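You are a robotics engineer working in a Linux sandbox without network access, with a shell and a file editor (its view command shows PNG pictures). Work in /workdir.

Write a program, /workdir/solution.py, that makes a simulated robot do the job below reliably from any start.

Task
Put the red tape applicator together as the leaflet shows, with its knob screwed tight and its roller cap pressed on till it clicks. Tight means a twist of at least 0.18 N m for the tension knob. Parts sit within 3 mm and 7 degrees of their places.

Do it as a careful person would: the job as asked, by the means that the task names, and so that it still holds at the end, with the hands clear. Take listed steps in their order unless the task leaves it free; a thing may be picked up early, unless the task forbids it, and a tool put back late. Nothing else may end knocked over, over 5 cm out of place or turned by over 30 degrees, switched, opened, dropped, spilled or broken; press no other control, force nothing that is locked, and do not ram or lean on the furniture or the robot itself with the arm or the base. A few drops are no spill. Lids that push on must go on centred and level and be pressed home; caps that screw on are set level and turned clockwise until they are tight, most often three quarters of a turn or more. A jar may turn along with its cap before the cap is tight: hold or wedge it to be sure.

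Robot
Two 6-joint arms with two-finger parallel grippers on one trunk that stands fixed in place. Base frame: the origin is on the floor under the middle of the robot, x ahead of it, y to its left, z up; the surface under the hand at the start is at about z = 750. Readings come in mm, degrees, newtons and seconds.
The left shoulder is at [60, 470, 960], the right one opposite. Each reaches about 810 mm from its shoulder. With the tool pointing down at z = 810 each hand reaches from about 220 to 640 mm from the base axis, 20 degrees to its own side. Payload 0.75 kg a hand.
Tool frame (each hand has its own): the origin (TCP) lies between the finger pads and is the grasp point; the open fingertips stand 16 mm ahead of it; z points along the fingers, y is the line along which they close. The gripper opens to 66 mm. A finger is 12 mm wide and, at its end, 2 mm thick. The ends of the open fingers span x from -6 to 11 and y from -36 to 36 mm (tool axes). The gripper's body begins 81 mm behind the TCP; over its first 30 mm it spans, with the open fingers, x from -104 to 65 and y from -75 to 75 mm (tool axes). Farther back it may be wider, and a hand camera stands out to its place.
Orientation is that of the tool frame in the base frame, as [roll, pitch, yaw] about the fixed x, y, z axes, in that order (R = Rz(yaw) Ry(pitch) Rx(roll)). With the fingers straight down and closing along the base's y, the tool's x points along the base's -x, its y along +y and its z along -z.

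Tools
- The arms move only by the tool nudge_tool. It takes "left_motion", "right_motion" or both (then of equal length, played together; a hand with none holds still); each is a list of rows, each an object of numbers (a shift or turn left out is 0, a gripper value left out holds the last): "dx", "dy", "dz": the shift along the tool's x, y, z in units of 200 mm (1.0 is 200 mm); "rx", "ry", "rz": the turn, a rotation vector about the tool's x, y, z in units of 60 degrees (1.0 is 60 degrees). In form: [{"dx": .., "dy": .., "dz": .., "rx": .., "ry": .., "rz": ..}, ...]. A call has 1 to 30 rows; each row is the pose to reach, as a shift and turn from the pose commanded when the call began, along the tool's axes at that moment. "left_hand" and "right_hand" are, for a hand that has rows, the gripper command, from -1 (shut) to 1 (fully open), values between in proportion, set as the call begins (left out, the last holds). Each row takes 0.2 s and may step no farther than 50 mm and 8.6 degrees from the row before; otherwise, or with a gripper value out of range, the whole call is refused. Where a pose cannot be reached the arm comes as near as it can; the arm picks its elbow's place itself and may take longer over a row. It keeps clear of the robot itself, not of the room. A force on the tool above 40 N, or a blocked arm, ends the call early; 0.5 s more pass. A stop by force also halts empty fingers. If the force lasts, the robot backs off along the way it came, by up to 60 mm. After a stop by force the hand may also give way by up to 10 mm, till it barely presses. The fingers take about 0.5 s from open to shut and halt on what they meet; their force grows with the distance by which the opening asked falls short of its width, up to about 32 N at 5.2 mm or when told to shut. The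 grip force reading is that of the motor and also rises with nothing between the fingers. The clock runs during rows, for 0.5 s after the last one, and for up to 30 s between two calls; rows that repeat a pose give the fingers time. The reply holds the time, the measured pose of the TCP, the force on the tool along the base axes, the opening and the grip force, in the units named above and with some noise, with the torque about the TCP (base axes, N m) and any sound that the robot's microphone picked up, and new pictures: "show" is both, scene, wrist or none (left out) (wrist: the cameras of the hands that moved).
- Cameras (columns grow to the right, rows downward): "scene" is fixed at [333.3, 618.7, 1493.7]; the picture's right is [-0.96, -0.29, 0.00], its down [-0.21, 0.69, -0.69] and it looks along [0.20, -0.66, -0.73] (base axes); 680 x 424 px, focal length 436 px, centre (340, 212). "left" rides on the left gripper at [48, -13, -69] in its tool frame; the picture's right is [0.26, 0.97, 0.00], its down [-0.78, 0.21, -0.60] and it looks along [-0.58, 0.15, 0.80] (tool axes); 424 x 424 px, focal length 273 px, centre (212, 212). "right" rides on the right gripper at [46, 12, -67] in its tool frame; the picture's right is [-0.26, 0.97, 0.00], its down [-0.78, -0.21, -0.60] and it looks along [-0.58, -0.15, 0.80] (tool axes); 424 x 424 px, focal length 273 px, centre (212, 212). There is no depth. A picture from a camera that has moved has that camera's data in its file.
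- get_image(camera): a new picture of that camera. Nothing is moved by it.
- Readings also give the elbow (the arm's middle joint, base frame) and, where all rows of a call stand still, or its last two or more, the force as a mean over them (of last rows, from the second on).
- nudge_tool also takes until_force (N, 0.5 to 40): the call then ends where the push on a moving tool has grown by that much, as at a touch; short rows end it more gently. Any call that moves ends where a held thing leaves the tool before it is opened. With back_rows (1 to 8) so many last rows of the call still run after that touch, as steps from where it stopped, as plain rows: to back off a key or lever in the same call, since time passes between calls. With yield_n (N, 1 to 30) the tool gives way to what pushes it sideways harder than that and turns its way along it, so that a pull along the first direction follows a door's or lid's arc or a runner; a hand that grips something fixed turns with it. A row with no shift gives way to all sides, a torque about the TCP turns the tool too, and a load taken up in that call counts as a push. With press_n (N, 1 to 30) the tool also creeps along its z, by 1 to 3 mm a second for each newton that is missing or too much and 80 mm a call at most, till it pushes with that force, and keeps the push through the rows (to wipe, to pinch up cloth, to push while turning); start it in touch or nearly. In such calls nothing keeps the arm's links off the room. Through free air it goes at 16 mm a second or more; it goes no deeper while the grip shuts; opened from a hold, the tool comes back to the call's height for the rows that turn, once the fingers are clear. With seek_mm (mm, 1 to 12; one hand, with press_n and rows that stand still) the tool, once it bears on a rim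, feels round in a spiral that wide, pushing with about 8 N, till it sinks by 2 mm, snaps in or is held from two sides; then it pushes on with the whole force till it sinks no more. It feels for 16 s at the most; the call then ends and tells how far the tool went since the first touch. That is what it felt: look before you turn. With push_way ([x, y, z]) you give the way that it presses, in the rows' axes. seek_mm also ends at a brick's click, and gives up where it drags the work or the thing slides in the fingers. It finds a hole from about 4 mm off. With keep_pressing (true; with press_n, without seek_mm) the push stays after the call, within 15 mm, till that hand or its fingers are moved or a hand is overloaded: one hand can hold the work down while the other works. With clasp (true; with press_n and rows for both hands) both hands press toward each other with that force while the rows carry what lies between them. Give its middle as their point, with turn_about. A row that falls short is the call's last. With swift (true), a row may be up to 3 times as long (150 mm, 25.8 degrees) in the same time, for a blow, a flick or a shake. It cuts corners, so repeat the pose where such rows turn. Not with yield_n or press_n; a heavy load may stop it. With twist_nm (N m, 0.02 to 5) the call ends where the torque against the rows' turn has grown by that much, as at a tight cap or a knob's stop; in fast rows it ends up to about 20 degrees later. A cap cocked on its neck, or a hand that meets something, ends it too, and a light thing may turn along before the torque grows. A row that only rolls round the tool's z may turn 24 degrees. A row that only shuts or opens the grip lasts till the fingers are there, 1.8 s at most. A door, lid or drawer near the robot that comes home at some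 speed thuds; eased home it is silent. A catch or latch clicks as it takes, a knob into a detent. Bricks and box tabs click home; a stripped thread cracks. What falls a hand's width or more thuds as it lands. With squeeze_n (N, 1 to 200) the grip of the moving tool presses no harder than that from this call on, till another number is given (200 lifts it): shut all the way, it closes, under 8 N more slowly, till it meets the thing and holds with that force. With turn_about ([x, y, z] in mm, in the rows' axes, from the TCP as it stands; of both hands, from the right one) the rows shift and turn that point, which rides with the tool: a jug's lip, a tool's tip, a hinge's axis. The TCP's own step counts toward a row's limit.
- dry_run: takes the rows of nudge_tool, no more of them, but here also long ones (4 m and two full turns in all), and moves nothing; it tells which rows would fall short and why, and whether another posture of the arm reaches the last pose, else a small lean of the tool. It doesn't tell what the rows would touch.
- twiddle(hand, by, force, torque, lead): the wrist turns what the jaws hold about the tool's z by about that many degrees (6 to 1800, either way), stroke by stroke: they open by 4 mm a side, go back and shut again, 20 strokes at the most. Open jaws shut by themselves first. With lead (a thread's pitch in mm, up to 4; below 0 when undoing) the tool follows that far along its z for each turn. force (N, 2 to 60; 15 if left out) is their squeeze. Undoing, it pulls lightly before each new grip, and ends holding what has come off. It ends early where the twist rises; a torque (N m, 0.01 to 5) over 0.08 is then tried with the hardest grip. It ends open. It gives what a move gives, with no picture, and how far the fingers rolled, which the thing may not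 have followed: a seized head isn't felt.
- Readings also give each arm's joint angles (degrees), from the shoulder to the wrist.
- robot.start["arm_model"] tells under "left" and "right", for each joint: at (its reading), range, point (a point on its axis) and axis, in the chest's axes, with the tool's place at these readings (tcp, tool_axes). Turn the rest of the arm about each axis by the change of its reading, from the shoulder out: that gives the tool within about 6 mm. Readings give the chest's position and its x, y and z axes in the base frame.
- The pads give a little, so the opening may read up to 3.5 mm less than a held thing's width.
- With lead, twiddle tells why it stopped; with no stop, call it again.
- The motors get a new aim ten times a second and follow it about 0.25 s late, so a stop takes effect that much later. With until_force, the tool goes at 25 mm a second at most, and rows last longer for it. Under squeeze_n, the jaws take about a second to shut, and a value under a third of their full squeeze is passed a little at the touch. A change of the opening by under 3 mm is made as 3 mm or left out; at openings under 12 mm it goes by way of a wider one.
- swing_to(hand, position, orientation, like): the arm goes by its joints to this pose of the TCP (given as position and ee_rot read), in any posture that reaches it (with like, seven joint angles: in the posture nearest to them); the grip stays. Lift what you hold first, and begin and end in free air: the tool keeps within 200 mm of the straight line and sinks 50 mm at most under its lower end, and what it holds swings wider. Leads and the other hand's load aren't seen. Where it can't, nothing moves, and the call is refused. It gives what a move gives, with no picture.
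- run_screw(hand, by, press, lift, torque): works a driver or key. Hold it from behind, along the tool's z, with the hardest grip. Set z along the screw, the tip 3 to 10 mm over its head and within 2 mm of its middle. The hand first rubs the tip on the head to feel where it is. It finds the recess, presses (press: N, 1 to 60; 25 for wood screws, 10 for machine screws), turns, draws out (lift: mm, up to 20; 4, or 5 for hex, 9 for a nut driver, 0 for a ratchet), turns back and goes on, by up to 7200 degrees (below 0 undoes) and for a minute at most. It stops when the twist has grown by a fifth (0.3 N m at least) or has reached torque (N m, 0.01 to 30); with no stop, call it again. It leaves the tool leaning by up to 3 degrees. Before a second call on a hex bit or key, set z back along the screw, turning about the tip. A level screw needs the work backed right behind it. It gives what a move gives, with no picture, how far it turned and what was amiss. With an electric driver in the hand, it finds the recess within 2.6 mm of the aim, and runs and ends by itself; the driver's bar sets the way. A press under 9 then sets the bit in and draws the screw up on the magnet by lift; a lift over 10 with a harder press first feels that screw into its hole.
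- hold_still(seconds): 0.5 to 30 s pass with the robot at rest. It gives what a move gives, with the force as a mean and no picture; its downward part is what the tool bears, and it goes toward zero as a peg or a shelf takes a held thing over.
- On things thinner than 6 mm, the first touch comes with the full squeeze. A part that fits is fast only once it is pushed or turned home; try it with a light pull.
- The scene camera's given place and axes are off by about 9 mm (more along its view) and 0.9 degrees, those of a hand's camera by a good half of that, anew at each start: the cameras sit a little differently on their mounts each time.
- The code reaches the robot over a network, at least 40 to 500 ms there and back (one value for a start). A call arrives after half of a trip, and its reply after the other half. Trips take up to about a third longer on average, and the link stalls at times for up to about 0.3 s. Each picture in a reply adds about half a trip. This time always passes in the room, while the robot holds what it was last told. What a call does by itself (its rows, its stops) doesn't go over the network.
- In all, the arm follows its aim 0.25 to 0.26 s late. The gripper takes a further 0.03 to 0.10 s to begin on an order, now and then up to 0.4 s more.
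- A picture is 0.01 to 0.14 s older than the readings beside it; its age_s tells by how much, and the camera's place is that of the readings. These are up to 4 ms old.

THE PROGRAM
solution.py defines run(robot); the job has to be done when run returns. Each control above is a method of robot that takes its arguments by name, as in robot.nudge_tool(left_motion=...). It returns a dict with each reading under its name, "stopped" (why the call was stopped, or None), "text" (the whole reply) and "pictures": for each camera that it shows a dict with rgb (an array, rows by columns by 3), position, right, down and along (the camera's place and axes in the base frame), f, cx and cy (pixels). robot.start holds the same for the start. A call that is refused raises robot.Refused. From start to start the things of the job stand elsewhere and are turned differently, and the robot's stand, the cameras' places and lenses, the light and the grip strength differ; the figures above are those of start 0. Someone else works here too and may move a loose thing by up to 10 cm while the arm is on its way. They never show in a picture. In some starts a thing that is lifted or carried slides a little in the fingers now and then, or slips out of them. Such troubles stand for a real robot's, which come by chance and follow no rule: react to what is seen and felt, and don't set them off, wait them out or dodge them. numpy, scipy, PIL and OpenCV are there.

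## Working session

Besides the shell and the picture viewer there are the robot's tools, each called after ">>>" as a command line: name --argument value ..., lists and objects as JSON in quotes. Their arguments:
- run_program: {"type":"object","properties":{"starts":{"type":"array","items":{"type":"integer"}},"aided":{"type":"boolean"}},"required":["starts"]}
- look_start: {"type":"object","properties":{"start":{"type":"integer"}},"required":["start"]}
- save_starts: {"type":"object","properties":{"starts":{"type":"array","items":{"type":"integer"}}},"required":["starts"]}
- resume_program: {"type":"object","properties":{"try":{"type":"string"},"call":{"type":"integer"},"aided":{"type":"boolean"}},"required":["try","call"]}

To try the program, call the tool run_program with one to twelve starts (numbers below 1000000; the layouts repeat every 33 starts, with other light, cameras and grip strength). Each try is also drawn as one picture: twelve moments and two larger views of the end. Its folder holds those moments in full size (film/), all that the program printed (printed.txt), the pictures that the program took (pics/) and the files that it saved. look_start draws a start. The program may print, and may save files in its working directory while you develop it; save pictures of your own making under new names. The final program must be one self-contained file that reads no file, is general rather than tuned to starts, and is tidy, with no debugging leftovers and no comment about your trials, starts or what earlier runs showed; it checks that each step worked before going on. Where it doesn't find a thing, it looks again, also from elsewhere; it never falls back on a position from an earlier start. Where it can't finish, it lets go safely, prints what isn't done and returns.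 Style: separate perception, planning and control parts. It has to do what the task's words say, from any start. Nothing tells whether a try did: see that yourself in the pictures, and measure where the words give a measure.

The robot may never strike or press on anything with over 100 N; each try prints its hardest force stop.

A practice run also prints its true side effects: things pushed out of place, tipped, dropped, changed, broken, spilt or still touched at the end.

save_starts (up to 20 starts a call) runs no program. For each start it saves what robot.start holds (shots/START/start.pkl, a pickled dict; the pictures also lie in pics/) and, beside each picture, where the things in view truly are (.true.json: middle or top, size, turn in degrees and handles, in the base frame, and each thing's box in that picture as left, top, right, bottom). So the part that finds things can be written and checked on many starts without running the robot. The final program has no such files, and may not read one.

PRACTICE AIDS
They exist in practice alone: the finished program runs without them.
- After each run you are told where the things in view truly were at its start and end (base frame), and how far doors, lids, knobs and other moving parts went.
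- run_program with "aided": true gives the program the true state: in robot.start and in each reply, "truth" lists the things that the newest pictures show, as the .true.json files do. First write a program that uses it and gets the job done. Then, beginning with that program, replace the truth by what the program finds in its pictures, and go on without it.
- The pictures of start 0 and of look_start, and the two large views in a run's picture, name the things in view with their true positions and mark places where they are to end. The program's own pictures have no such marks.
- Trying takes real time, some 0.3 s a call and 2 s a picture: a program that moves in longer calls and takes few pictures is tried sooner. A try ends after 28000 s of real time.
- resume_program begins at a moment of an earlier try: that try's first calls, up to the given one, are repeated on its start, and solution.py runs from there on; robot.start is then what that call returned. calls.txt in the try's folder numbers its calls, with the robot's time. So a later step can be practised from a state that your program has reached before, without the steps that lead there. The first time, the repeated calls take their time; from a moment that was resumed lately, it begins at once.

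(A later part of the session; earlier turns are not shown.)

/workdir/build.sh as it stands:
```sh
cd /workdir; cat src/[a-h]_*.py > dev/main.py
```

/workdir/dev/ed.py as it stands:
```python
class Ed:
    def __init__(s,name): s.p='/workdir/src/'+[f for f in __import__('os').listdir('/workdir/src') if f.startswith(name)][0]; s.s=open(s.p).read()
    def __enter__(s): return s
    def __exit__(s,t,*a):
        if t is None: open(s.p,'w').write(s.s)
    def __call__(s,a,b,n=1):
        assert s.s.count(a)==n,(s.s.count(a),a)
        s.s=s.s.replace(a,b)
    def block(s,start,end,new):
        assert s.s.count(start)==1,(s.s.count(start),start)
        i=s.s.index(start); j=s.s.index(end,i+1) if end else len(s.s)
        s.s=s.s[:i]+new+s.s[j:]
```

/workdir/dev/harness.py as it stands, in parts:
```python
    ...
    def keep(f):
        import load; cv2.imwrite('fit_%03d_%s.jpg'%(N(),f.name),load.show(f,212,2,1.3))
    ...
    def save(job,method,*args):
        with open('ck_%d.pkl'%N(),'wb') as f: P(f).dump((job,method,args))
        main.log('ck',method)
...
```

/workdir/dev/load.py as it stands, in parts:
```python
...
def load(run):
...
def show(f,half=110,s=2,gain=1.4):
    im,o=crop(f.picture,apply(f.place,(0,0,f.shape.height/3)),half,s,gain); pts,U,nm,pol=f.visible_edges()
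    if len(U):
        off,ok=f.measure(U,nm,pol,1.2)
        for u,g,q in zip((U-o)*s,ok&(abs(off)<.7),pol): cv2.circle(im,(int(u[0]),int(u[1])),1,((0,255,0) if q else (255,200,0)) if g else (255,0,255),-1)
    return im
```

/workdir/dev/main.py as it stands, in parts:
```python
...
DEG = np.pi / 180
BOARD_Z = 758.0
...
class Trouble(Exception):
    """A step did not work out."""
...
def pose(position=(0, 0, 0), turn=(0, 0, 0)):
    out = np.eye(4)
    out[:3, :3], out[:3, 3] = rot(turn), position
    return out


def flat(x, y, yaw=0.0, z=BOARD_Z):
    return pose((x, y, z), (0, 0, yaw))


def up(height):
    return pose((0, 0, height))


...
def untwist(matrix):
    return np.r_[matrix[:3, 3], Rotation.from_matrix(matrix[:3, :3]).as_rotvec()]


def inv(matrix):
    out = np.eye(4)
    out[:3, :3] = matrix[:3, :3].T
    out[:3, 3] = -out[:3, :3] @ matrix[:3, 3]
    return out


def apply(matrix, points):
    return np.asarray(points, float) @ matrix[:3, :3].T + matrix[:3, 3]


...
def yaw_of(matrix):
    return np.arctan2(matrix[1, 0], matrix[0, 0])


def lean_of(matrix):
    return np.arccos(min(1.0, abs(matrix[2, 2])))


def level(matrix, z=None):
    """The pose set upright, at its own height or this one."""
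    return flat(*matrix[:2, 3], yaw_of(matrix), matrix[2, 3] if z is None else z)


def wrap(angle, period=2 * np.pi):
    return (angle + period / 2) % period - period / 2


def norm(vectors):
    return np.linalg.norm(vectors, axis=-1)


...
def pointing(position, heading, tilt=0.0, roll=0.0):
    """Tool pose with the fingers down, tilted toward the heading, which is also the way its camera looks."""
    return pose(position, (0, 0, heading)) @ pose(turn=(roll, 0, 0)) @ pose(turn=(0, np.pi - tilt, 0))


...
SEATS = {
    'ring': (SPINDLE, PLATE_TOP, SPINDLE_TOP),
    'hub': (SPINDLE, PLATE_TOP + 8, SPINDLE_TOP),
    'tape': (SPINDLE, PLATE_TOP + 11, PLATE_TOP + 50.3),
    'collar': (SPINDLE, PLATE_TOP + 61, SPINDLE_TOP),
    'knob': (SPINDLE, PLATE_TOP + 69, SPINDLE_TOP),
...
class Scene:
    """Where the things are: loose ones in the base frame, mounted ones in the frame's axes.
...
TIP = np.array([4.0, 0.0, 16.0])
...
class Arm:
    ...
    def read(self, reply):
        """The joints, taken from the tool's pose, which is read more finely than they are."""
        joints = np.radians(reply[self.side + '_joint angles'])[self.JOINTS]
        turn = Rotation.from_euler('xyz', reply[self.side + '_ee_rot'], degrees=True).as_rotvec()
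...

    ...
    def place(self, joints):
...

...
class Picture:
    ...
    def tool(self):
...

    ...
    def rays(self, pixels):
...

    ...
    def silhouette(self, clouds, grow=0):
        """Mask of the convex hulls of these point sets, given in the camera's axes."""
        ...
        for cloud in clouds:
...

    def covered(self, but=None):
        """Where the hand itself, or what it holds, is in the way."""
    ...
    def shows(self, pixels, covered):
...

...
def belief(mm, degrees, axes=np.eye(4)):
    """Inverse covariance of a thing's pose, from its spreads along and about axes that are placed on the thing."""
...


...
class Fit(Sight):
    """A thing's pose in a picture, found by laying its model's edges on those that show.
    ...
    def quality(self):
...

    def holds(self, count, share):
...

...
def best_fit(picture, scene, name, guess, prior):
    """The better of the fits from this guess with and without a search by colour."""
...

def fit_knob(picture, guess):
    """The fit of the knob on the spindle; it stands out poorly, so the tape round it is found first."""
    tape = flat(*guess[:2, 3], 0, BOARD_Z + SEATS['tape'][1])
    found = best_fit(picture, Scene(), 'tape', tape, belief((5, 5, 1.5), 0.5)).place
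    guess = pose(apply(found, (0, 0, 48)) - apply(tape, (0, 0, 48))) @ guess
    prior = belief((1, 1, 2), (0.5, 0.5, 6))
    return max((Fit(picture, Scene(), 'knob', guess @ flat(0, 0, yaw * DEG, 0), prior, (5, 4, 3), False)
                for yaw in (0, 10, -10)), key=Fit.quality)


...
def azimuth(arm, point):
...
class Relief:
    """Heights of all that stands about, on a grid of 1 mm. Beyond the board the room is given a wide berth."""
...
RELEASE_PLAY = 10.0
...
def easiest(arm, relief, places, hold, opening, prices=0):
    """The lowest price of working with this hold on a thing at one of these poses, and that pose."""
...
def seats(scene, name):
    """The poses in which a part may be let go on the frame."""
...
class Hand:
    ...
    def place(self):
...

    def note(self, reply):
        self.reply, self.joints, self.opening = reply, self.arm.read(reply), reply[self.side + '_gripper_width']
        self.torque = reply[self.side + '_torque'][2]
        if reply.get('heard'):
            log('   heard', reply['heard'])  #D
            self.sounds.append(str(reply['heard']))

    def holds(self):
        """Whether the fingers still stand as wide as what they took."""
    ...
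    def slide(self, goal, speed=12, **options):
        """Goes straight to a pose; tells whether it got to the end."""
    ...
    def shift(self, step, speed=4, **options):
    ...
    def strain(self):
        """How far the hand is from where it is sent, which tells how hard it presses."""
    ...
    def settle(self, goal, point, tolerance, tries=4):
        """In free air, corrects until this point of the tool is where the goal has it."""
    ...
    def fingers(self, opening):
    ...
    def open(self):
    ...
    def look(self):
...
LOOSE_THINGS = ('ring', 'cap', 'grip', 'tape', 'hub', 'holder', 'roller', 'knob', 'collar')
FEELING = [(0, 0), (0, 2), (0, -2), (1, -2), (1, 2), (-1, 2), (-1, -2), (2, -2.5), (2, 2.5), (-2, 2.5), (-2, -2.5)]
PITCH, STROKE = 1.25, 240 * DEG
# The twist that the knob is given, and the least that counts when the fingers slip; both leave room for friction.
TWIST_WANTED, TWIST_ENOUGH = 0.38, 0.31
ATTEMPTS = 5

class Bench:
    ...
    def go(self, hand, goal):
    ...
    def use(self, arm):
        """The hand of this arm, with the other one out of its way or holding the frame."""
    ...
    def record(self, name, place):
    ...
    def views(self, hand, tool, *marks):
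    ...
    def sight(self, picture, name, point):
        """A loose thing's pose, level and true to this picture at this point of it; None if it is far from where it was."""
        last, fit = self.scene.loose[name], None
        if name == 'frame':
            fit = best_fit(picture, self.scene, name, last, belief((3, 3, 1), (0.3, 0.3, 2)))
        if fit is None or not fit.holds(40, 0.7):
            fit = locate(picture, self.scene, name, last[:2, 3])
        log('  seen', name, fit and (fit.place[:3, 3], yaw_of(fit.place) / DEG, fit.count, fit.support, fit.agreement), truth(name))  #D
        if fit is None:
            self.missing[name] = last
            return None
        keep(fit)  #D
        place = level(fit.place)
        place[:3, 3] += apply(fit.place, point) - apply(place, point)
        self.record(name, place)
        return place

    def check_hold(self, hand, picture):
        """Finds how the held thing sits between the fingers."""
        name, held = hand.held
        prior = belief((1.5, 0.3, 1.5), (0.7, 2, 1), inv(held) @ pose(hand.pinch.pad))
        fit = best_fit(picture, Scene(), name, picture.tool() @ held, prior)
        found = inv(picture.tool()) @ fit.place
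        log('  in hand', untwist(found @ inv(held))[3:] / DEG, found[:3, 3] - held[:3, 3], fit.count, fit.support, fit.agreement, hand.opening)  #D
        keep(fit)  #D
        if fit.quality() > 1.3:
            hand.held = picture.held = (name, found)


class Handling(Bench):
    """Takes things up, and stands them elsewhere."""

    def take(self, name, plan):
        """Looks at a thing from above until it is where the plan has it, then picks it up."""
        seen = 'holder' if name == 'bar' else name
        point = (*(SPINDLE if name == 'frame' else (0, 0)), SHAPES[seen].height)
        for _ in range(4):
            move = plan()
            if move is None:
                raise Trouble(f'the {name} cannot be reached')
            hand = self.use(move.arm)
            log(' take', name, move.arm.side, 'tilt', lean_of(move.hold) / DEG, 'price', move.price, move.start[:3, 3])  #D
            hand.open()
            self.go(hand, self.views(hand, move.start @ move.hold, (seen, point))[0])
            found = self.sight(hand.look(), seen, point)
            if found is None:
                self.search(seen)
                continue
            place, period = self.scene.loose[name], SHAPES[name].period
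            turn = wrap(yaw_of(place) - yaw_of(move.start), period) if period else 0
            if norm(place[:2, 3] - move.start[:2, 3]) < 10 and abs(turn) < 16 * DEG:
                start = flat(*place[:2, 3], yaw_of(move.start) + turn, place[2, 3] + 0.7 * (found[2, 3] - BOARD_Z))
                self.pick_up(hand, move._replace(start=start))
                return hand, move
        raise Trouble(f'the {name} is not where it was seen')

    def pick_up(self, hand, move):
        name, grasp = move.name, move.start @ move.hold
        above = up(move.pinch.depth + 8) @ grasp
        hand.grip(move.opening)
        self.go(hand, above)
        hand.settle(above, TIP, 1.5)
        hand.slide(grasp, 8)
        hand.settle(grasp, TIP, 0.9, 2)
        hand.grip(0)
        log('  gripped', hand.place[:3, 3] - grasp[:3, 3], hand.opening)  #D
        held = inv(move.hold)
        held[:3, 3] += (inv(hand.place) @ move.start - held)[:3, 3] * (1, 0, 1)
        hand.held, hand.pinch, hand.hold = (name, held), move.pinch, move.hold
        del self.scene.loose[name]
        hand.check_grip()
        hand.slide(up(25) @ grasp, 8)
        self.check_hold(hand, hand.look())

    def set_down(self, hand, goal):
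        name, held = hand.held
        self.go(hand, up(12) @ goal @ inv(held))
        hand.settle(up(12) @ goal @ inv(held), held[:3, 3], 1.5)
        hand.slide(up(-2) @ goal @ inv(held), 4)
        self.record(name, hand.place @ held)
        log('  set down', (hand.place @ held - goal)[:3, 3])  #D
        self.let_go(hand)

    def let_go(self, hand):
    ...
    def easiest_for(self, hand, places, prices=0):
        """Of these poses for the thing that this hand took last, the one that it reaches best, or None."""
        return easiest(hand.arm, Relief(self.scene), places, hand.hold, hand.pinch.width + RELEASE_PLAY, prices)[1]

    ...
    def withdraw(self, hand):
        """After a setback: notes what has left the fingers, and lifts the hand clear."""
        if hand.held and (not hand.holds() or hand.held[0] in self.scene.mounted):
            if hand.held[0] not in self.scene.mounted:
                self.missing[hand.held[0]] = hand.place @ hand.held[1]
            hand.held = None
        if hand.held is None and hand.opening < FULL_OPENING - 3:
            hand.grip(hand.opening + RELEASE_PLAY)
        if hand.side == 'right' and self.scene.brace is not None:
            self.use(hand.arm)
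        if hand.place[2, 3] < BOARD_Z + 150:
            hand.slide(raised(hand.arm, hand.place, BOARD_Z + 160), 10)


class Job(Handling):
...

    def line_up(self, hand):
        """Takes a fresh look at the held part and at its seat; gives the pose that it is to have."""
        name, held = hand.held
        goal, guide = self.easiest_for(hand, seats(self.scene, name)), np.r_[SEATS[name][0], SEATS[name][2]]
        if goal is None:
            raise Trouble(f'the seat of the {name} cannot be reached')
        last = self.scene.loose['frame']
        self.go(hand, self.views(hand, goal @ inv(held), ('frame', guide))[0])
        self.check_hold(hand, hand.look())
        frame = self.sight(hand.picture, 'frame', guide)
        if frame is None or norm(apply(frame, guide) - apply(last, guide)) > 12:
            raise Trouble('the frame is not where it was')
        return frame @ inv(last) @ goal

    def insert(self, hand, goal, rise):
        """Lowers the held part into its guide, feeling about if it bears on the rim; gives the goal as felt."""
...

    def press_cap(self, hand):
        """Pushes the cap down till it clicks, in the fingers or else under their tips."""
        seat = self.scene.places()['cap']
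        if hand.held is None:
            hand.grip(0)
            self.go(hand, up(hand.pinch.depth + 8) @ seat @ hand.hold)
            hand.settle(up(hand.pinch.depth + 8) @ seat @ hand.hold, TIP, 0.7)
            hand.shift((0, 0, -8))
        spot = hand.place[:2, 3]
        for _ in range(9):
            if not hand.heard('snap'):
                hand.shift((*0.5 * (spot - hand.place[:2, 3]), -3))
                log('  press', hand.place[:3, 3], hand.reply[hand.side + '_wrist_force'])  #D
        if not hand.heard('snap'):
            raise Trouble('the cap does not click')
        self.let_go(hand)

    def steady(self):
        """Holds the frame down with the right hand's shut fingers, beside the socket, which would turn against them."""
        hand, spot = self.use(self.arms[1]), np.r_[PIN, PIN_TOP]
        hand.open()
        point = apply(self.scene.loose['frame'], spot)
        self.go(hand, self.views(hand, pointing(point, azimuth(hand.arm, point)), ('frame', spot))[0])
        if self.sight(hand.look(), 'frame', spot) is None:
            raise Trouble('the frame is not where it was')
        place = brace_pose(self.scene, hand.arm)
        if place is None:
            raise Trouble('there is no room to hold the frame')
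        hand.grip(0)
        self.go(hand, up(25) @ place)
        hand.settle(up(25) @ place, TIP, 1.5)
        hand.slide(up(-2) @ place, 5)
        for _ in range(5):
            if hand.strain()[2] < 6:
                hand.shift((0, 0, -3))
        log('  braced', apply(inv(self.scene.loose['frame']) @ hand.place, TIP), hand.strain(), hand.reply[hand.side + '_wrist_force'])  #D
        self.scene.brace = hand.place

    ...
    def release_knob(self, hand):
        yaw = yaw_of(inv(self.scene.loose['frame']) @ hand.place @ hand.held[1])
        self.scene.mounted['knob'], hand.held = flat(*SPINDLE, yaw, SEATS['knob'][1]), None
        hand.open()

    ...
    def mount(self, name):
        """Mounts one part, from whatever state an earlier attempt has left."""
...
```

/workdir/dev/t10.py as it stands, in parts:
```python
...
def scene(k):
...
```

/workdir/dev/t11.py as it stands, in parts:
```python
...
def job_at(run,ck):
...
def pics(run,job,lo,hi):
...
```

View /workdir/v/a.png

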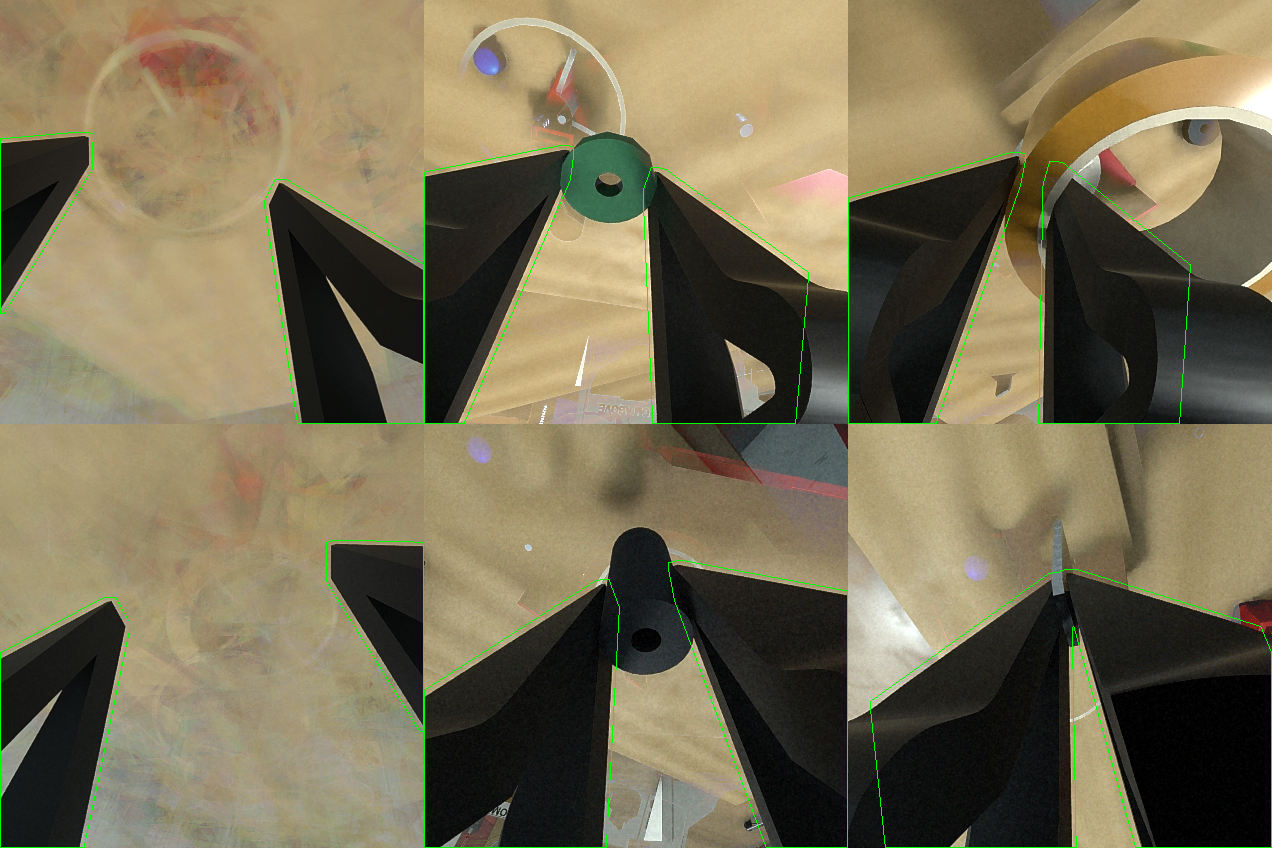

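```bash
cd /workdir && cat > dev/t31.py <<'E'
from t11 import *
import glob
ims=[]; X,Z,Y0,Y1=map(float,sys.argv[1:5])
for run in ('026_start8','026_start9','026_start14','026_start6'):
  ck=max(int(f.split('_')[-1][:-4]) for f in glob.glob(f'/workdir/runs/{run}/ck_*.pkl'))
  job=job_at(run,ck); P=pics(run,job,0,999)
  print(run,[h.arm.mount[:3,3] for h in job.hands.values()])
  for side,o in (('left',11.8),('right',20.5 if run!='026_start14' else 66)):
        Q=[p for p in P if p.arm.side==side and abs(p.opening-o)<1.2]
        if not Q: continue
        p=Q[0]
        im=np.clip(p.raw[...,::-1]*2.0,0,255).astype(np.uint8).copy()
        b=np.array(list(product((0,X),(p.opening/2+Y0,p.opening/2+Y1),(-62,Z))))
        m=p.covered()|p.silhouette([apply(inv(p.arm.mount),c) for c in (b,b*(1,-1,1))],4)
        c,_=cv2.findContours(m.astype(np.uint8),cv2.RETR_LIST,cv2.CHAIN_APPROX_NONE)
        cv2.drawContours(im,c,-1,(0,255,0),1); ims.append(im)
cv2.imwrite('/workdir/v/a.png',np.vstack([np.hstack(ims[0::2]),np.hstack(ims[1::2])]))
E
cd dev && OMP_NUM_THREADS=1 python3 t31.py 24 -54 22 70
```

```text
026_start8 [array([ 46.53, -13.74, -77.62]), array([ 48.05,  12.59, -70.52])]
026_start9 [array([ 50.54,  -4.18, -68.96]), array([ 41.57,   8.02, -58.33])]
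026_start14 [array([ 47.15, -11.77, -69.51]), array([ 48.7 ,  10.47, -65.52])]
026_start6 [array([ 49.86, -15.04, -73.09]), array([ 47.79,  15.91, -70.13])]
```

View /workdir/v/a.png

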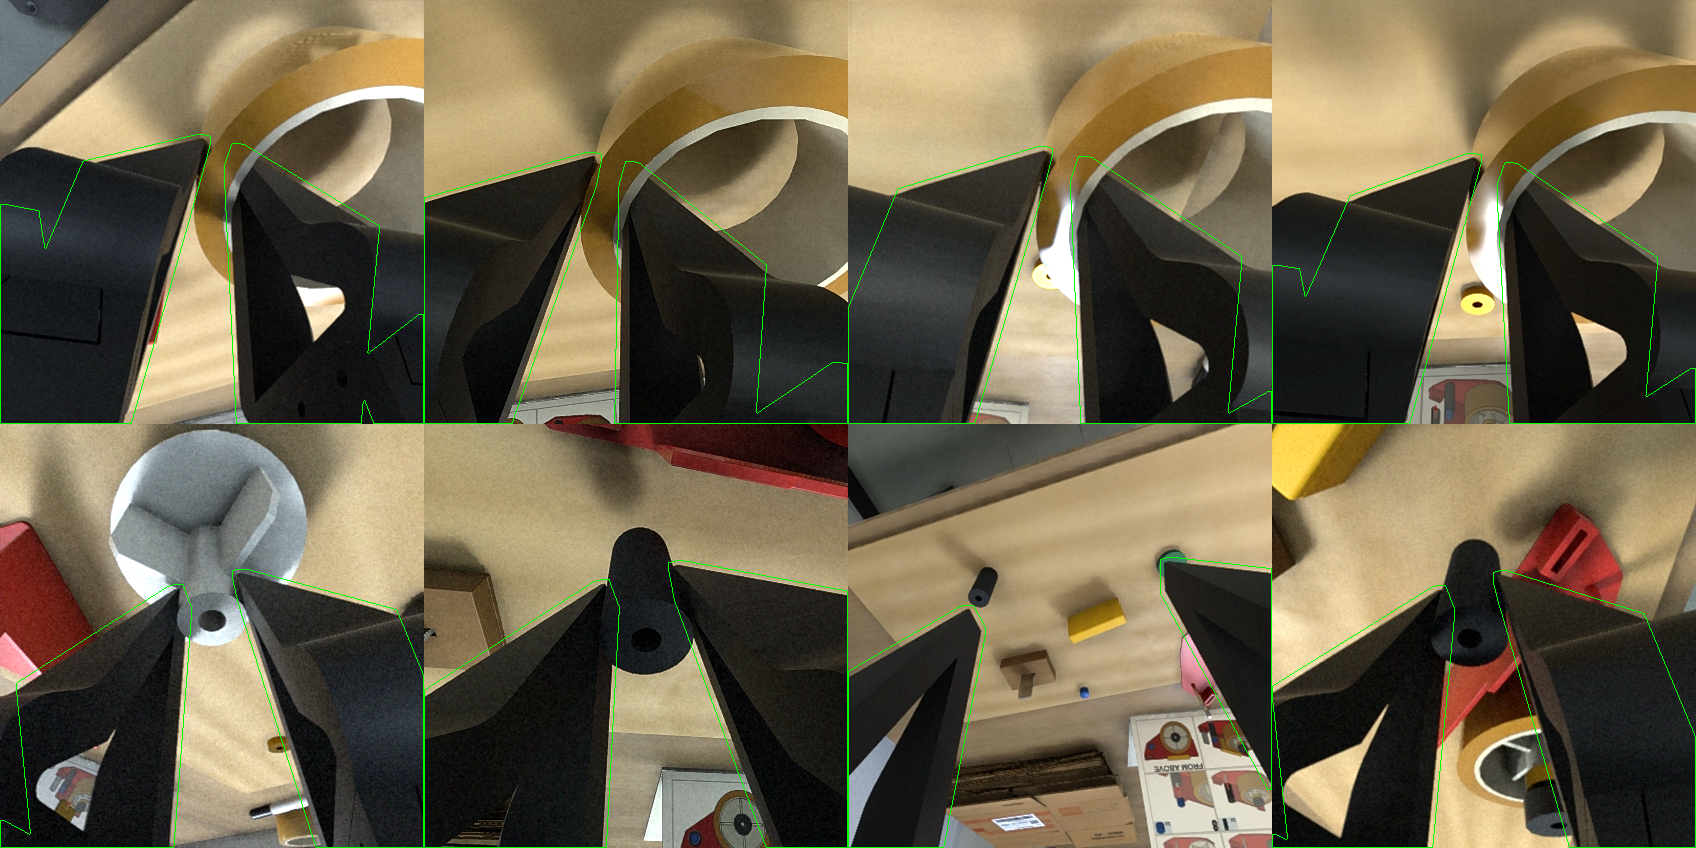

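```bash
cd /workdir && cat > dev/t32.py <<'E'
from t11 import *
import glob
D={'026_start8':[(40,147),(100,165),(180,190),(345,222),(424,238)],'026_start9':[(0,222),(100,242),(346,278),(400,288)],'026_start14':[(0,187),(150,228),(370,260),(424,277)],'026_start6':[(35,193),(180,232),(370,265),(424,280)]}
for run,px in D.items():
  ck=max(int(f.split('_')[-1][:-4]) for f in glob.glob(f'/workdir/runs/{run}/ck_*.pkl'))
  job=job_at(run,ck); p=[p for p in pics(run,job,0,999) if p.arm.side=='left' and abs(p.opening-11.8)<1.2][0]
  M=p.arm.mount; r=p.rays(np.array(px,float))@M[:3,:3].T
  for x in (28,32,36): print(run,x,[ (M[:3,3]+q*(x-M[0,3])/q[0])[1:].round(1).tolist() for q in r])
E
cd dev && OMP_NUM_THREADS=1 python3 t32.py
```

```text
026_start8 28 [[-30.3, -46.5], [-22.9, -47.5], [-12.8, -49.1], [10.5, -48.0], [24.0, -47.6]]
026_start8 32 [[-26.7, -53.2], [-20.9, -54.0], [-13.0, -55.3], [5.3, -54.4], [15.8, -54.0]]
026_start8 36 [[-23.1, -59.9], [-18.9, -60.5], [-13.2, -61.4], [0.1, -60.8], [7.7, -60.5]]
026_start9 28 [[-20.5, -46.7], [-10.4, -47.0], [20.3, -45.5], [28.6, -45.5]]
026_start9 32 [[-17.6, -50.6], [-9.3, -50.9], [15.9, -49.6], [22.8, -49.6]]
026_start9 36 [[-14.7, -54.6], [-8.2, -54.8], [11.6, -53.8], [16.9, -53.8]]
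026_start14 28 [[-28.7, -46.1], [-13.4, -47.9], [13.3, -46.0], [20.2, -47.2]]
026_start14 32 [[-25.2, -51.0], [-13.1, -52.4], [8.1, -50.9], [13.5, -51.8]]
026_start14 36 [[-21.6, -55.9], [-12.7, -56.9], [2.8, -55.8], [6.9, -56.5]]
026_start6 28 [[-30.4, -45.8], [-13.0, -47.6], [14.0, -46.7], [22.3, -47.6]]
026_start6 32 [[-27.6, -50.8], [-13.4, -52.3], [8.7, -51.5], [15.5, -52.2]]
026_start6 36 [[-24.8, -55.8], [-13.8, -56.9], [3.4, -56.3], [8.7, -56.9]]
```

```bash
cd /workdir && grep "seen frame\|SETBACK\|MOUNT\|search\|feel\|seated" runs/026_start7/out.txt | cut -c1-130 | awk '$1>225'; grep "seen frame\|SETBACK\|MOUNT\|search\|feel\|seated\|in hand\|after" runs/026_start12/out.txt | cut -c1-130 | sed -n '/MOUNT bar/,/MOUNT grip/p'
```

```text
234   seen frame ([415.6 11.0 758.0] -88.82 369 0.84 0.89) T[422 8 758 y-89 t0]
244   seen frame ([416.0 11.5 758.1] -88.47 158 0.83 0.86) T[422 9 758 y-88 t0]
248    feel [0.0 0.0] [-0.6 0.3 -3.4] (0.40 -1.90 9.00)
363   seen frame ([423.9 8.0 757.7] -91.99 287 0.90 0.88) T[430 6 758 y-92 t0]
363 MOUNT roller
377   seen frame ([424.4 8.3 757.9] -92.18 279 0.82 0.86) T[430 6 758 y-92 t0]
384    feel [0.0 0.0] [0.4 -0.4 -4.7] (0.00 1.10 2.90)
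386   seated [0.5 -0.4 0.4] (-0.20 2.20 5.10)
391   seen frame ([424.7 8.4 758.3] -91.83 294 0.87 0.88) T[431 6 758 y-92 t0]
391 MOUNT cap
405   seen frame None T[431 6 758 y-92 t0]
405 SETBACK the frame is not where it was
406 MOUNT cap
410   search frame [424.7 8.6 758.0] [423.9 8.7 758.2] T[431 6 758 y-92 t0]
414   seen frame ([424.8 8.5 757.9] -91.86 252 0.71 0.75) T[431 6 758 y-92 t0]
422    feel [0.0 0.0] [-0.7 -0.0 -7.3] (-10.80 -11.50 2.00)
432   seen frame ([425.5 8.4 757.8] -91.86 351 0.88 0.88) T[431 6 758 y-92 t0]
432 MOUNT bar
445   seen frame None T[431 6 758 y-92 t0]
445 SETBACK the frame is not where it was
446 MOUNT bar
450   search frame [425.1 8.6 758.0] [424.9 8.8 758.2] T[431 6 758 y-92 t0]
454   seen frame ([425.4 8.2 758.0] -91.80 302 0.85 0.79) T[431 6 758 y-92 t0]
462    feel [0.0 0.0] [-0.5 -0.5 -4.8] (1.70 -0.50 3.50)
464   seated [0.6 -0.3 4.1] (-9.90 -11.40 9.10)
469   seen frame ([424.6 8.4 757.3] -92.32 290 0.91 0.83) T[431 6 758 y-92 t0]
469 MOUNT grip
484   seen frame ([424.3 8.4 757.5] -92.50 152 0.97 0.88) T[431 6 758 y-92 t0]
491    feel [0.0 0.0] [-1.9 -0.5 -8.8] (-9.60 6.30 1.80)
495   seated [0.8 0.6 1.7] (-3.90 3.00 -3.60)
500   seen frame ([425.9 8.4 757.7] -92.24 196 0.97 0.84) T[432 5 758 y-92 t0]
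459 MOUNT bar
471   in hand [0.4 -0.7 -0.2] [-1.5 -0.6 0.4] 65 0.87 0.91 1.60
474   in hand [-0.1 0.0 0.1] [-0.2 -0.0 0.5] 64 1.00 0.98 1.60
474   seen frame ([404.1 2.3 757.4] -129.76 205 0.97 0.86) T[405 3 758 y-130 t0]
483    feel [0.0 0.0] [-0.8 -0.5 -1.9] (-0.30 0.20 8.20)
484    feel [0.0 0.0] [-1.0 -0.6 -1.8] (3.30 4.90 -1.20)
485    feel [0.0 2.0] [-0.9 -0.5 -1.8] (7.00 10.00 -0.70)
486    feel [0.0 2.0] [0.1 -0.2 -1.9] (7.60 10.80 -2.20)
487    feel [0.0 -2.0] [0.1 2.0 -1.9] (2.30 4.10 -3.10)
488    feel [0.0 -2.0] [0.2 2.1 -1.8] (3.50 1.80 -1.30)
489    feel [1.0 -2.0] [0.6 -0.8 -1.9] (-3.60 -6.10 0.80)
490    feel [1.0 -2.0] [0.4 -2.6 -1.7] (8.30 9.90 -1.30)
491    feel [1.0 2.0] [0.5 -2.7 -1.7] (6.60 9.00 -1.90)
492    feel [1.0 2.0] [1.8 -2.2 -1.5] (6.40 9.20 -1.50)
493    feel [-1.0 2.0] [1.2 3.4 -1.6] (-8.70 -8.40 3.70)
494    feel [-1.0 2.0] [-0.6 3.6 -1.7] (-7.40 -9.20 5.80)
495    feel [-1.0 -2.0] [-0.8 3.5 -1.8] (-5.50 -7.30 5.60)
496    feel [-1.0 -2.0] [-1.3 2.5 -1.8] (-2.90 -6.70 3.40)
497    feel [2.0 -2.5] [-0.5 -1.8 -3.1] (3.00 1.20 0.60)
499   seated [-0.6 0.2 -0.2] (0.60 1.40 3.50)
504   seen frame ([403.7 2.8 758.3] -130.42 302 0.92 0.87) T[405 3 758 y-130 t0]
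504   after [-0.0 1.6 -0.7 -3.7 0.7 -0.1] 46 0.87 0.91 T[392 -78 761 y-130 t4] T[405 3 758 y-130 t0]
504 MOUNT grip
```

```bash
cd /workdir && python3 - <<'E'
import sys; sys.path.insert(0,'dev')
from ed import Ed
with Ed('d') as r:
    r("""        clouds = [finger, finger * (1, -1, 1)]
""","""        block = np.array(list(product((0, 28), self.opening / 2 + np.array([5, 45]), (-56, -46))))
        clouds = [part * (1, way, 1) for part in (finger, block) for way in (1, -1)]
""")
with Ed('f') as r:
    r("-2.5 < self.opening - self.pinch.width < 2","-4.5 < self.opening - self.pinch.width < 2.5")
E
sh build.sh; grep -n "SETBACK" runs/026_start12/out.txt; cat > dev/t33.py <<'E'
from t11 import *
ims=[]
for run,i in (('026_start7',405),('026_start7',445),('026_start8',221),('026_start12',int(sys.argv[1]))):
    job=job_at(run,i); p=pics(run,job,i,i)[0]; p.held=job.hands[p.arm.side].held
    f=best_fit(p,job.scene,'frame',job.scene.loose['frame'],belief((3,3,1),(.3,.3,2)))
    print(run,i,f.count,f.support,f.agreement,(f.place-job.scene.loose['frame'])[:3,3]); ims.append(cv2.resize(show(f,212,2,1.6),(640,640)))
cv2.imwrite('/workdir/v/a.png',np.vstack([np.hstack(ims[:2]),np.hstack(ims[2:])]))
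E
cd dev; OMP_NUM_THREADS=1 python3 t33.py $(grep SETBACK ../runs/026_start12/out.txt | head -1 | cut -d' ' -f1)
```

```text
103:195 SETBACK the frame is not where it was
026_start7 405 232 0.7907253269916765 0.7931034482758621 [ 0.3  -0.15 -0.23]
026_start7 445 0 0.0 0.0 [0. 0. 0.]
026_start8 221 94 0.9595327492699207 0.9361702127659575 [-0.22  0.45  0.28]
026_start12 195 90 0.9579059829059828 0.8111111111111111 [ 0.26 -0.1   0.21]
```

View /workdir/v/a.png

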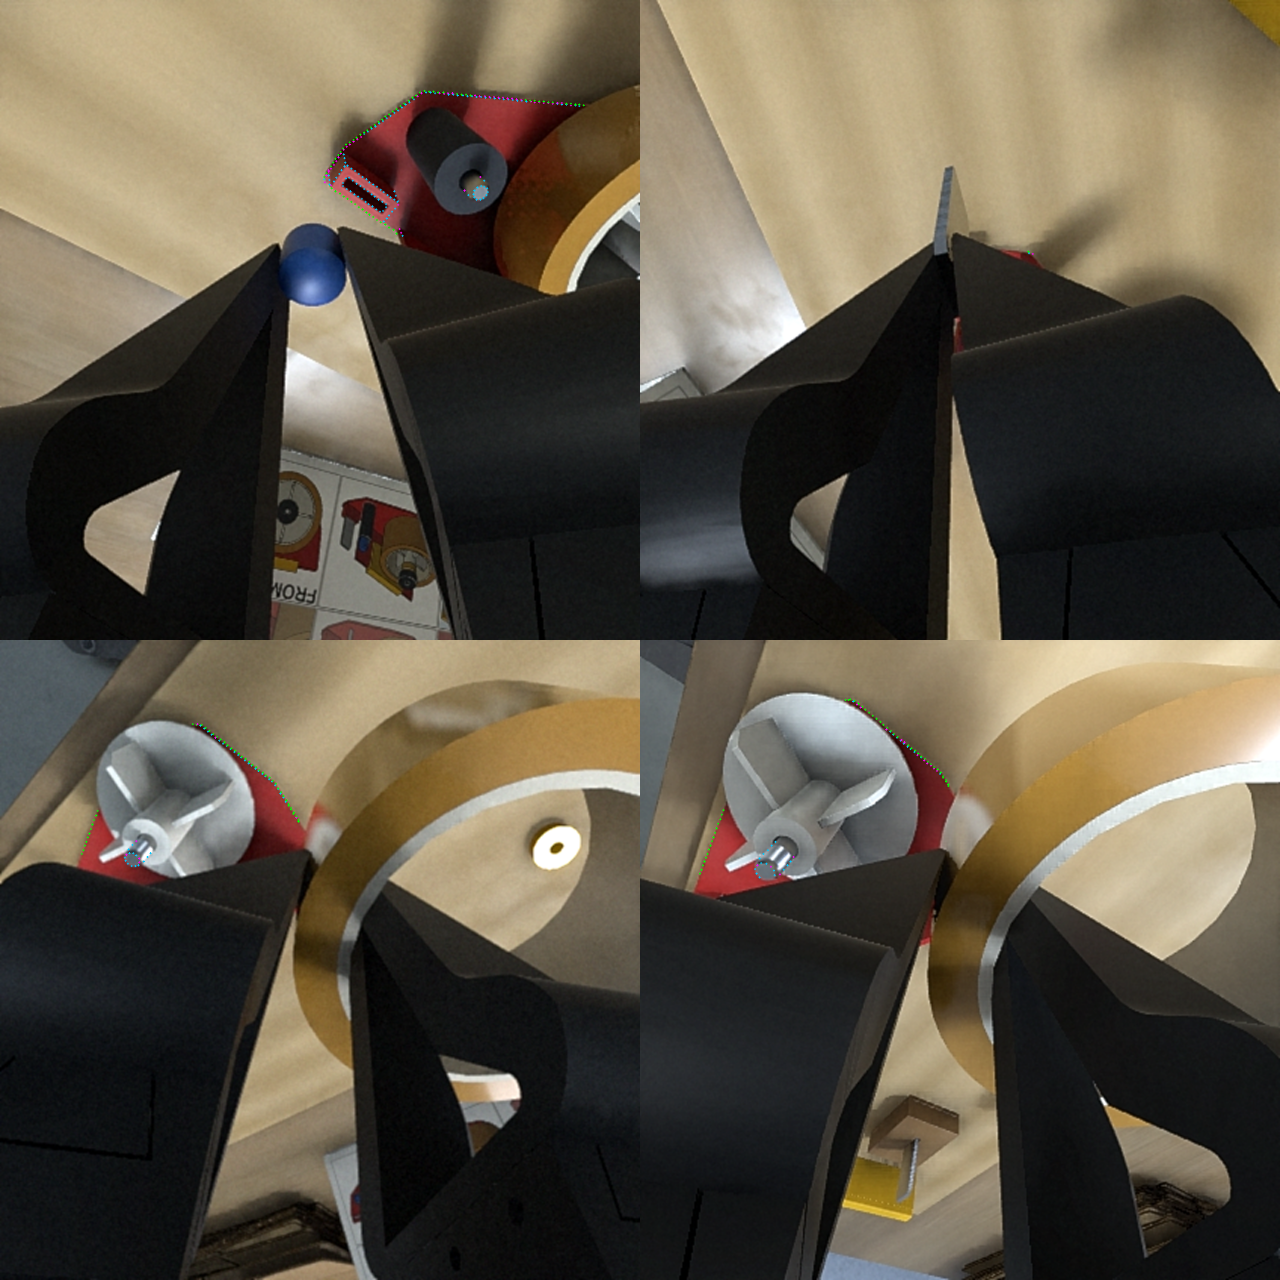

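```bash
cd /workdir && python3 - <<'E'
import sys; sys.path.insert(0,'dev')
from ed import Ed
with Ed('d') as r:
    r('''def fit_knob(picture, guess):
    """The fit of the knob on the spindle; it stands out poorly, so the tape round it is found first."""
    tape = flat(*guess[:2, 3], 0, BOARD_Z + SEATS['tape'][1])
    found = best_fit(picture, Scene(), 'tape', tape, belief((5, 5, 1.5), 0.5)).place
    guess = pose(apply(found, (0, 0, 48)) - apply(tape, (0, 0, 48))) @ guess
''','''def fit_held(picture, pad):
    """The fit of the held thing, which may have slid down or swung round between the pads."""
    name, held = picture.held
    prior = belief((1.5, 0.3, 1.5), (0.7, 2, 1), inv(held) @ pose(pad))

    def guess(slide, swing):
        return picture.tool() @ pose(pad + (0, 0, slide), (0, swing * DEG, 0)) @ pose(-pad) @ held

    best = best_fit(picture, Scene(), name, guess(0, 0), prior)
    for good, options in ((1.55, product((0, 4, 8, -4), (0, 7, -7))), (1, product((0, 7, -7), range(-90, 91, 9)))):
        if best.quality() < good:
            other = max((Fit(picture, Scene(), name, guess(*option), prior, (5, 4, 3), False) for option in options),
                        key=lambda fit: fit.quality() * (fit.count > 20))
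            best = other if other.quality() > best.quality() + 0.1 else best
    return best


def tape_offset(picture, spot, rise=0):
    """How far the mounted tape's top is seen from where it belongs, round a spindle at this spot."""
    tape = flat(*spot, 0, BOARD_Z + SEATS['tape'][1])
    fits = [best_fit(picture, Scene(), 'tape', up(z) @ tape, belief((5, 5, 1.5 + z / 2), 0.5 + z / 4)) for z in {0, rise}]
    return apply(max(fits, key=Fit.quality).place, (0, 0, 48)) - apply(tape, (0, 0, 48))


def fit_knob(picture, guess):
    """The fit of the knob on the spindle; it stands out poorly, so the tape round it is found first."""
    guess = pose(tape_offset(picture, guess[:2, 3])) @ guess
''')
with Ed('a') as r:
    r('''def wrap(angle''','''def level_about(matrix, point):
    """The pose set upright by a turn about this point of it."""
    return pose(apply(matrix, point) - apply(level(matrix), point)) @ level(matrix)


def wrap(angle''')
with Ed('g') as r:
    r.block('FEELING = ','PITCH, STROKE','''# Where a part is tried on its guide: the hand hops along the fingers' width and sweeps across it.
HOPS, SWEEP = (0, 0, 1.2, -1.2, 0, 2.2, -2.2), (0, 2, 2, -2, -2, -2)
''')
    r('ATTEMPTS = 5','ATTEMPTS = 7')
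    r('''        place = level(fit.place)
        place[:3, 3] += apply(fit.place, point) - apply(place, point)
        self.record(name, place)
        return place
''','''        place = level_about(fit.place, point)
        self.record(name, place)
        return place

    def see_frame(self, hand, tool, point):
        """The frame's pose as seen from near this tool pose, true at this point of it."""
        for view in self.views(hand, tool, ('frame', point))[:5:2]:
            self.go(hand, view)
            frame = self.sight(self.look(hand), 'frame', point)
            if frame is not None:
                return frame
        raise Trouble('the frame is not where it was')

    def glance(self, picture, name, place, prior):
        """The fit of a thing that the hand is close over, or None if too little of it shows."""
        fit = best_fit(picture, self.scene, name, place, prior)
        log('  glance', name, fit.place[:3, 3] - place[:3, 3], fit.count, fit.support, fit.agreement)  #D
        if fit.count > 30 and (fit.quality() < 0.9 or norm(fit.place[:3, 3] - place[:3, 3]) > 8):
            keep(fit)  #D
            self.missing[name] = place
            raise Trouble(f'the {name} has been moved')
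        return fit if fit.holds(40, 0.7) else None
''')
    r.block('    def check_hold(','class Handling','''    def look(self, hand):
        """A picture from this hand, which also tells how a held thing sits between the fingers."""
        picture = hand.look()
        if hand.held:
            fit = fit_held(picture, hand.pinch.pad)
            log('  in hand', untwist(inv(picture.tool()) @ fit.place @ inv(hand.held[1]))[3:] / DEG, (inv(picture.tool()) @ fit.place - hand.held[1])[:3, 3], fit.count, fit.support, fit.agreement, hand.opening)  #D
            keep(fit) if fit.quality() < 1.5 else 0  #D
            if fit.quality() > 1:
                hand.held = picture.held = (fit.name, inv(picture.tool()) @ fit.place)
        return picture


''')
    r("self.pick_up(hand, move._replace(start=start))","self.pick_up(hand, move._replace(start=start), seen)")
    r("    def pick_up(self, hand, move):","    def pick_up(self, hand, move, seen):")
    r('''        hand.settle(above, TIP, 1.5)
        hand.slide(grasp, 8)''','''        hand.settle(above, TIP, 1.5)
        self.glance(hand.look(), seen, self.scene.loose[seen], belief((3, 3, 1.5), (0.4, 0.4, 3)))
        hand.slide(grasp, 8)''')
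    r("        self.check_hold(hand, hand.look())\n\n    def set_down","        self.look(hand)\n\n    def set_down")
    r('''        return easiest(hand.arm, Relief(self.scene), places, hand.hold, hand.pinch.width + RELEASE_PLAY, prices)[1]''',
      '''        hold = inv(hand.held[1]) if hand.held else hand.hold
        return easiest(hand.arm, Relief(self.scene), places, hold, hand.pinch.width + RELEASE_PLAY, prices)[1]''')
    r.block('    def line_up(','    def press_cap','''    def line_up(self, hand, guide):
        """Takes a fresh look at the held part and at the frame; gives the frame's pose and the part's seat on it."""
        name = hand.held[0]
        frame = None
        for _ in range(3):
            goal, last = self.easiest_for(hand, seats(self.scene, name)), self.scene.loose['frame']
            if goal is None:
                raise Trouble(f'the seat of the {name} cannot be reached')
            if frame is not None and moved < 12:
                return frame, inv(last) @ goal
            frame = self.see_frame(hand, goal @ inv(hand.held[1]), guide)
            moved = norm(apply(frame, guide) - apply(last, guide))
        raise Trouble('the frame does not stay in its place')

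    def hover(self, hand, place, speed, tolerance):
        """Brings the held part to rest in this pose."""
        held = hand.held[1]
        hand.slide(place @ inv(held), speed)
        hand.settle(place @ inv(held), held[:3, 3], tolerance)

    def feel(self, hand, entry):
        """Presses the held part on its guide and sweeps it from side to side; tells whether it has gone in."""
        push, enough = (6, 2.2) if hand.held[0] in ('knob', 'cap') else (8, 4)
        hand.slide(up(-push) @ entry @ inv(hand.held[1]), 3)
        across = hand.place[:3, 1] * (1, 1, 0)
        for step, side in enumerate(SWEEP):
            if step == 0 or (hand.load() - entry)[2, 3] < -enough:
                self.look(hand)
            miss = (hand.load() - entry)[:3, 3]
            log('   feel', side, (miss @ np.cross(across, (0, 0, 1)), miss @ across, miss[2]), hand.reply[hand.side + '_wrist_force'])  #D
            if miss[2] < -enough and lean_of(hand.load()) < 5 * DEG:
                hand.shift(hand.strain() * (1, 1, 0))
                return True
            if norm(miss[:2]) > 5 or lean_of(hand.load()) > 4 * DEG:
                break
            hand.shift(across * (side - miss @ across), 1.5)
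        return False

    def insert(self, hand):
        """Brings the held part into its guide; gives the pose in which it is to be let go."""
        name = hand.held[0]
        spot, _, top = SEATS[name]
        guide = np.r_[spot, top]
        frame, seat = self.line_up(hand, guide)
        mouth = level(seat, top)
        self.go(hand, up(20) @ frame @ mouth @ inv(hand.held[1]))
        for number, hop in enumerate(HOPS):
            self.hover(hand, up(9) @ frame @ mouth, 6, 1.5)
            picture = self.look(hand)
            if name == 'knob' and number and tape_offset(picture, apply(frame, guide)[:2], 10)[2] > 5:
                self.hover(hand, up(-4) @ frame @ mouth, 3, 3)
                return frame @ seat
            fit = self.glance(picture, 'frame', frame, belief((2.5, 2.5, 0.7) if number else 0.7, (0.2, 0.2, 0.5), pose(guide)))
            log('   guide', fit and apply(fit.place, guide) - apply(frame, guide))  #D
            frame = level_about(fit.place, guide) if fit else frame
            self.record('frame', frame)
            entry = pose(hop * np.cross(hand.place[:3, 1], (0, 0, 1))) @ frame @ mouth
            self.hover(hand, up(4) @ entry, 4, 0.6)
            if self.feel(hand, entry):
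                felt = (hand.load() - frame @ mouth)[:3, 3] * (1, 1, 0) * (name != 'grip')
                return pose(felt) @ frame @ seat
            hand.shift((0, 0, 12))
        raise Trouble(f'the {name} does not go in')

    def lower(self, hand, goal):
        """Takes the held part down its guide, in stages so as not to force it."""
        name, held = hand.held
        rise = (hand.load() - goal)[2, 3]
        for height in [rise - 12] * int(rise > 20) + [-2]:
            hand.slide(up(height) @ goal @ inv(held), 8)
            log('  lower', height, (hand.load() - goal)[:3, 3] @ goal[:3, :3], hand.reply[hand.side + '_wrist_force'])  #D
            if (hand.load() - goal)[2, 3] > height + 7:
                raise Trouble(f'the {name} does not go down')
        if name == 'grip':
            hand.settle(goal @ inv(held), held[:3, 3], 0.8, 2)

    def put_on(self, hand):
        save(self, 'put_on', hand)  #D
        name, self.worker = hand.held[0], self.use(hand.arm)
        hand.sounds.clear()
        goal = self.insert(hand)
        if name not in ('knob', 'cap'):
            self.lower(hand, goal)
        self.scene.mounted[name] = flat(*SEATS[name][0], yaw_of(inv(self.scene.loose['frame']) @ goal), SEATS[name][1])
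        if name not in ('knob', 'cap'):
            self.let_go(hand)

''')
    r('''        self.go(hand, self.views(hand, pointing(point, azimuth(hand.arm, point)), ('frame', spot))[0])
        if self.sight(hand.look(), 'frame', spot) is None:
            raise Trouble('the frame is not where it was')
''','''        self.see_frame(hand, pointing(point, azimuth(hand.arm, point)), spot)
''')
    r("        self.record(name, hand.place @ held)\n","        self.record(name, hand.load())\n")
    r("self.missing[hand.held[0]] = hand.place @ hand.held[1]","self.missing[hand.held[0]] = hand.load()")
    r("yaw = yaw_of(inv(self.scene.loose['frame']) @ hand.place @ hand.held[1])","yaw = yaw_of(inv(self.scene.loose['frame']) @ hand.load())")
with Ed('f') as r:
    r('''    def note(self, reply):''','''    def load(self):
        """The pose of the held thing."""
        return self.place @ self.held[1]

    def note(self, reply):''')
E
sh build.sh; cat > dev/t34.py <<'E'
from t11 import *
for run,ck,i in (('026_start14',273,276),('026_start8',221,231),('026_start8',450,453),('026_start8',450,459),('026_start8',304,307),('026_start7',172,175),('026_start6',428,431)):
    job=job_at(run,ck); p=pics(run,job,i,i)[0]; h=job.hands[p.arm.side]; p.held=h.held; t=time.time()
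    f=fit_held(p,h.pinch.pad); F=inv(p.tool())@f.place
    print(run,i,f.name,f.count,round(f.support,2),round(f.agreement,2),untwist(F@inv(h.held[1]))[3:]/DEG,(F-h.held[1])[:3,3],round(time.time()-t,1))
E
cd dev; OMP_NUM_THREADS=1 python3 t34.py; cat sum.py
```

```text
026_start14 276 knob 135 0.59 0.55 [ 0.4   2.81 -1.4 ] [ 0.58 -0.17  3.54] 0.2
026_start8 231 tape 337 0.98 0.97 [-0.14  3.21  0.01] [2.24 0.09 4.33] 0.7
026_start8 453 roller 126 0.51 0.51 [ 0.16 79.93 -0.08] [ 42.68  -0.23 -28.52] 0.7
026_start8 459 roller 125 0.5 0.5 [ 0.25 78.86 -0.22] [ 42.6   -0.29 -28.03] 0.7
026_start8 307 knob 129 0.66 0.62 [0.44 0.2  1.23] [ 0.12 -0.15 -0.11] 0.2
026_start7 175 tape 198 0.94 0.87 [ 0.07 -0.39  0.26] [-0.26  0.01 -0.15] 0.1
026_start6 431 bar 61 0.95 0.93 [ 0.75 -2.82 -0.71] [-3.76 -1.12 -0.2 ] 0.0
import sys,re,glob,os
for pat in sys.argv[1:]:
  for d in sorted(glob.glob(f'/workdir/runs/{pat}*')):
    if not os.path.exists(d+'/out.txt'): continue
    L=open(d+'/out.txt').read().splitlines(); print('==',os.path.basename(d),L[-1]); cur=None; out=[]
    for l in L:
        w=l.split()
        if not w: continue
        if 'MOUNT' in l:
            cur=dict(n=w[2],i=w[0],feel=0,after=[],x=[],tilt=[]); out.append(cur)
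        elif 'Error' in l or 'File' in l or 'Trouble' in l: print('   ',l[:150])
        elif cur is None:
            if 'search' in l or 'SETBACK' in l: print('   ',l[:120])
        elif ' feel ' in l: cur['feel']+=1
        elif ' after ' in l: cur['after'].append(re.sub(r' T\[.*','',l.split('after ')[1]))
        elif ' take ' in l: cur['tilt'].append(w[2][:3]+w[3][0].upper()+w[5][:-3])
        elif ' tight ' in l: cur['tight']=w[3]
        elif 'SETBACK' in l or 'stopped' in l: cur['x'].append(w[0]+' '+' '.join(w[1:])[:70])
        elif ' search ' in l: cur['tilt'].append('?'+w[2][:3])
        elif ' heard ' in l: cur['tilt'].append('<'+w[2]+'>')
        elif 'sits False' in l: cur['x'].append('NOT SITTING')
    ok=[]
    for c in out:
        if c['x'] or len(c['after'])!=1 or '-v' in os.environ.get('V',''): print('  ',c['i'],c['n'],' '.join(c['tilt']),'feel',c['feel'],c.get('tight',''),'|'.join(c['after']),c['x'])
        else: ok.append(f"{c['n']}:{','.join(t[3:] if t[:3]==c['n'][:3] else t for t in c['tilt'])}"+(f" f{c['feel']}" if c['feel']>1 else '')+(' T'+c['tight'] if 'tight' in c else ''))
    print('   ok',' | '.join(ok))
```

```bash
cd /workdir && python3 - <<'E'
import sys; sys.path.insert(0,'dev')
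from ed import Ed
with Ed('g') as r:
    r('''        frame = None
        for _ in range(3):''','''        for _ in range(3):''')
    r('''            if frame is not None and moved < 12:
                return frame, inv(last) @ goal
''','')
    r('''            moved = norm(apply(frame, guide) - apply(last, guide))
''','''            if norm(apply(frame, guide) - apply(last, guide)) < 12:
                return frame, inv(last) @ goal
''')
s=open('dev/sum.py').read()
s=s.replace("cur=dict(n=w[2],i=w[0],feel=0,","cur=dict(n=w[2],i=w[0],feel=0,hop=0,").replace("        elif ' after ' in l:","        elif ' guide ' in l: cur['hop']+=1\n        elif ' after ' in l:")
s=s.replace("""+(' T'+c['tight']""","""+(f" H{c['hop']}" if c['hop']>1 else '')+(' T'+c['tight']""").replace("'feel',c['feel'],","'feel',c['feel'],'hop',c['hop'],")
open('dev/sum.py','w').write(s)
E
sh build.sh; cmp solution.py dev/harness.py
```

```text
(no output)
```

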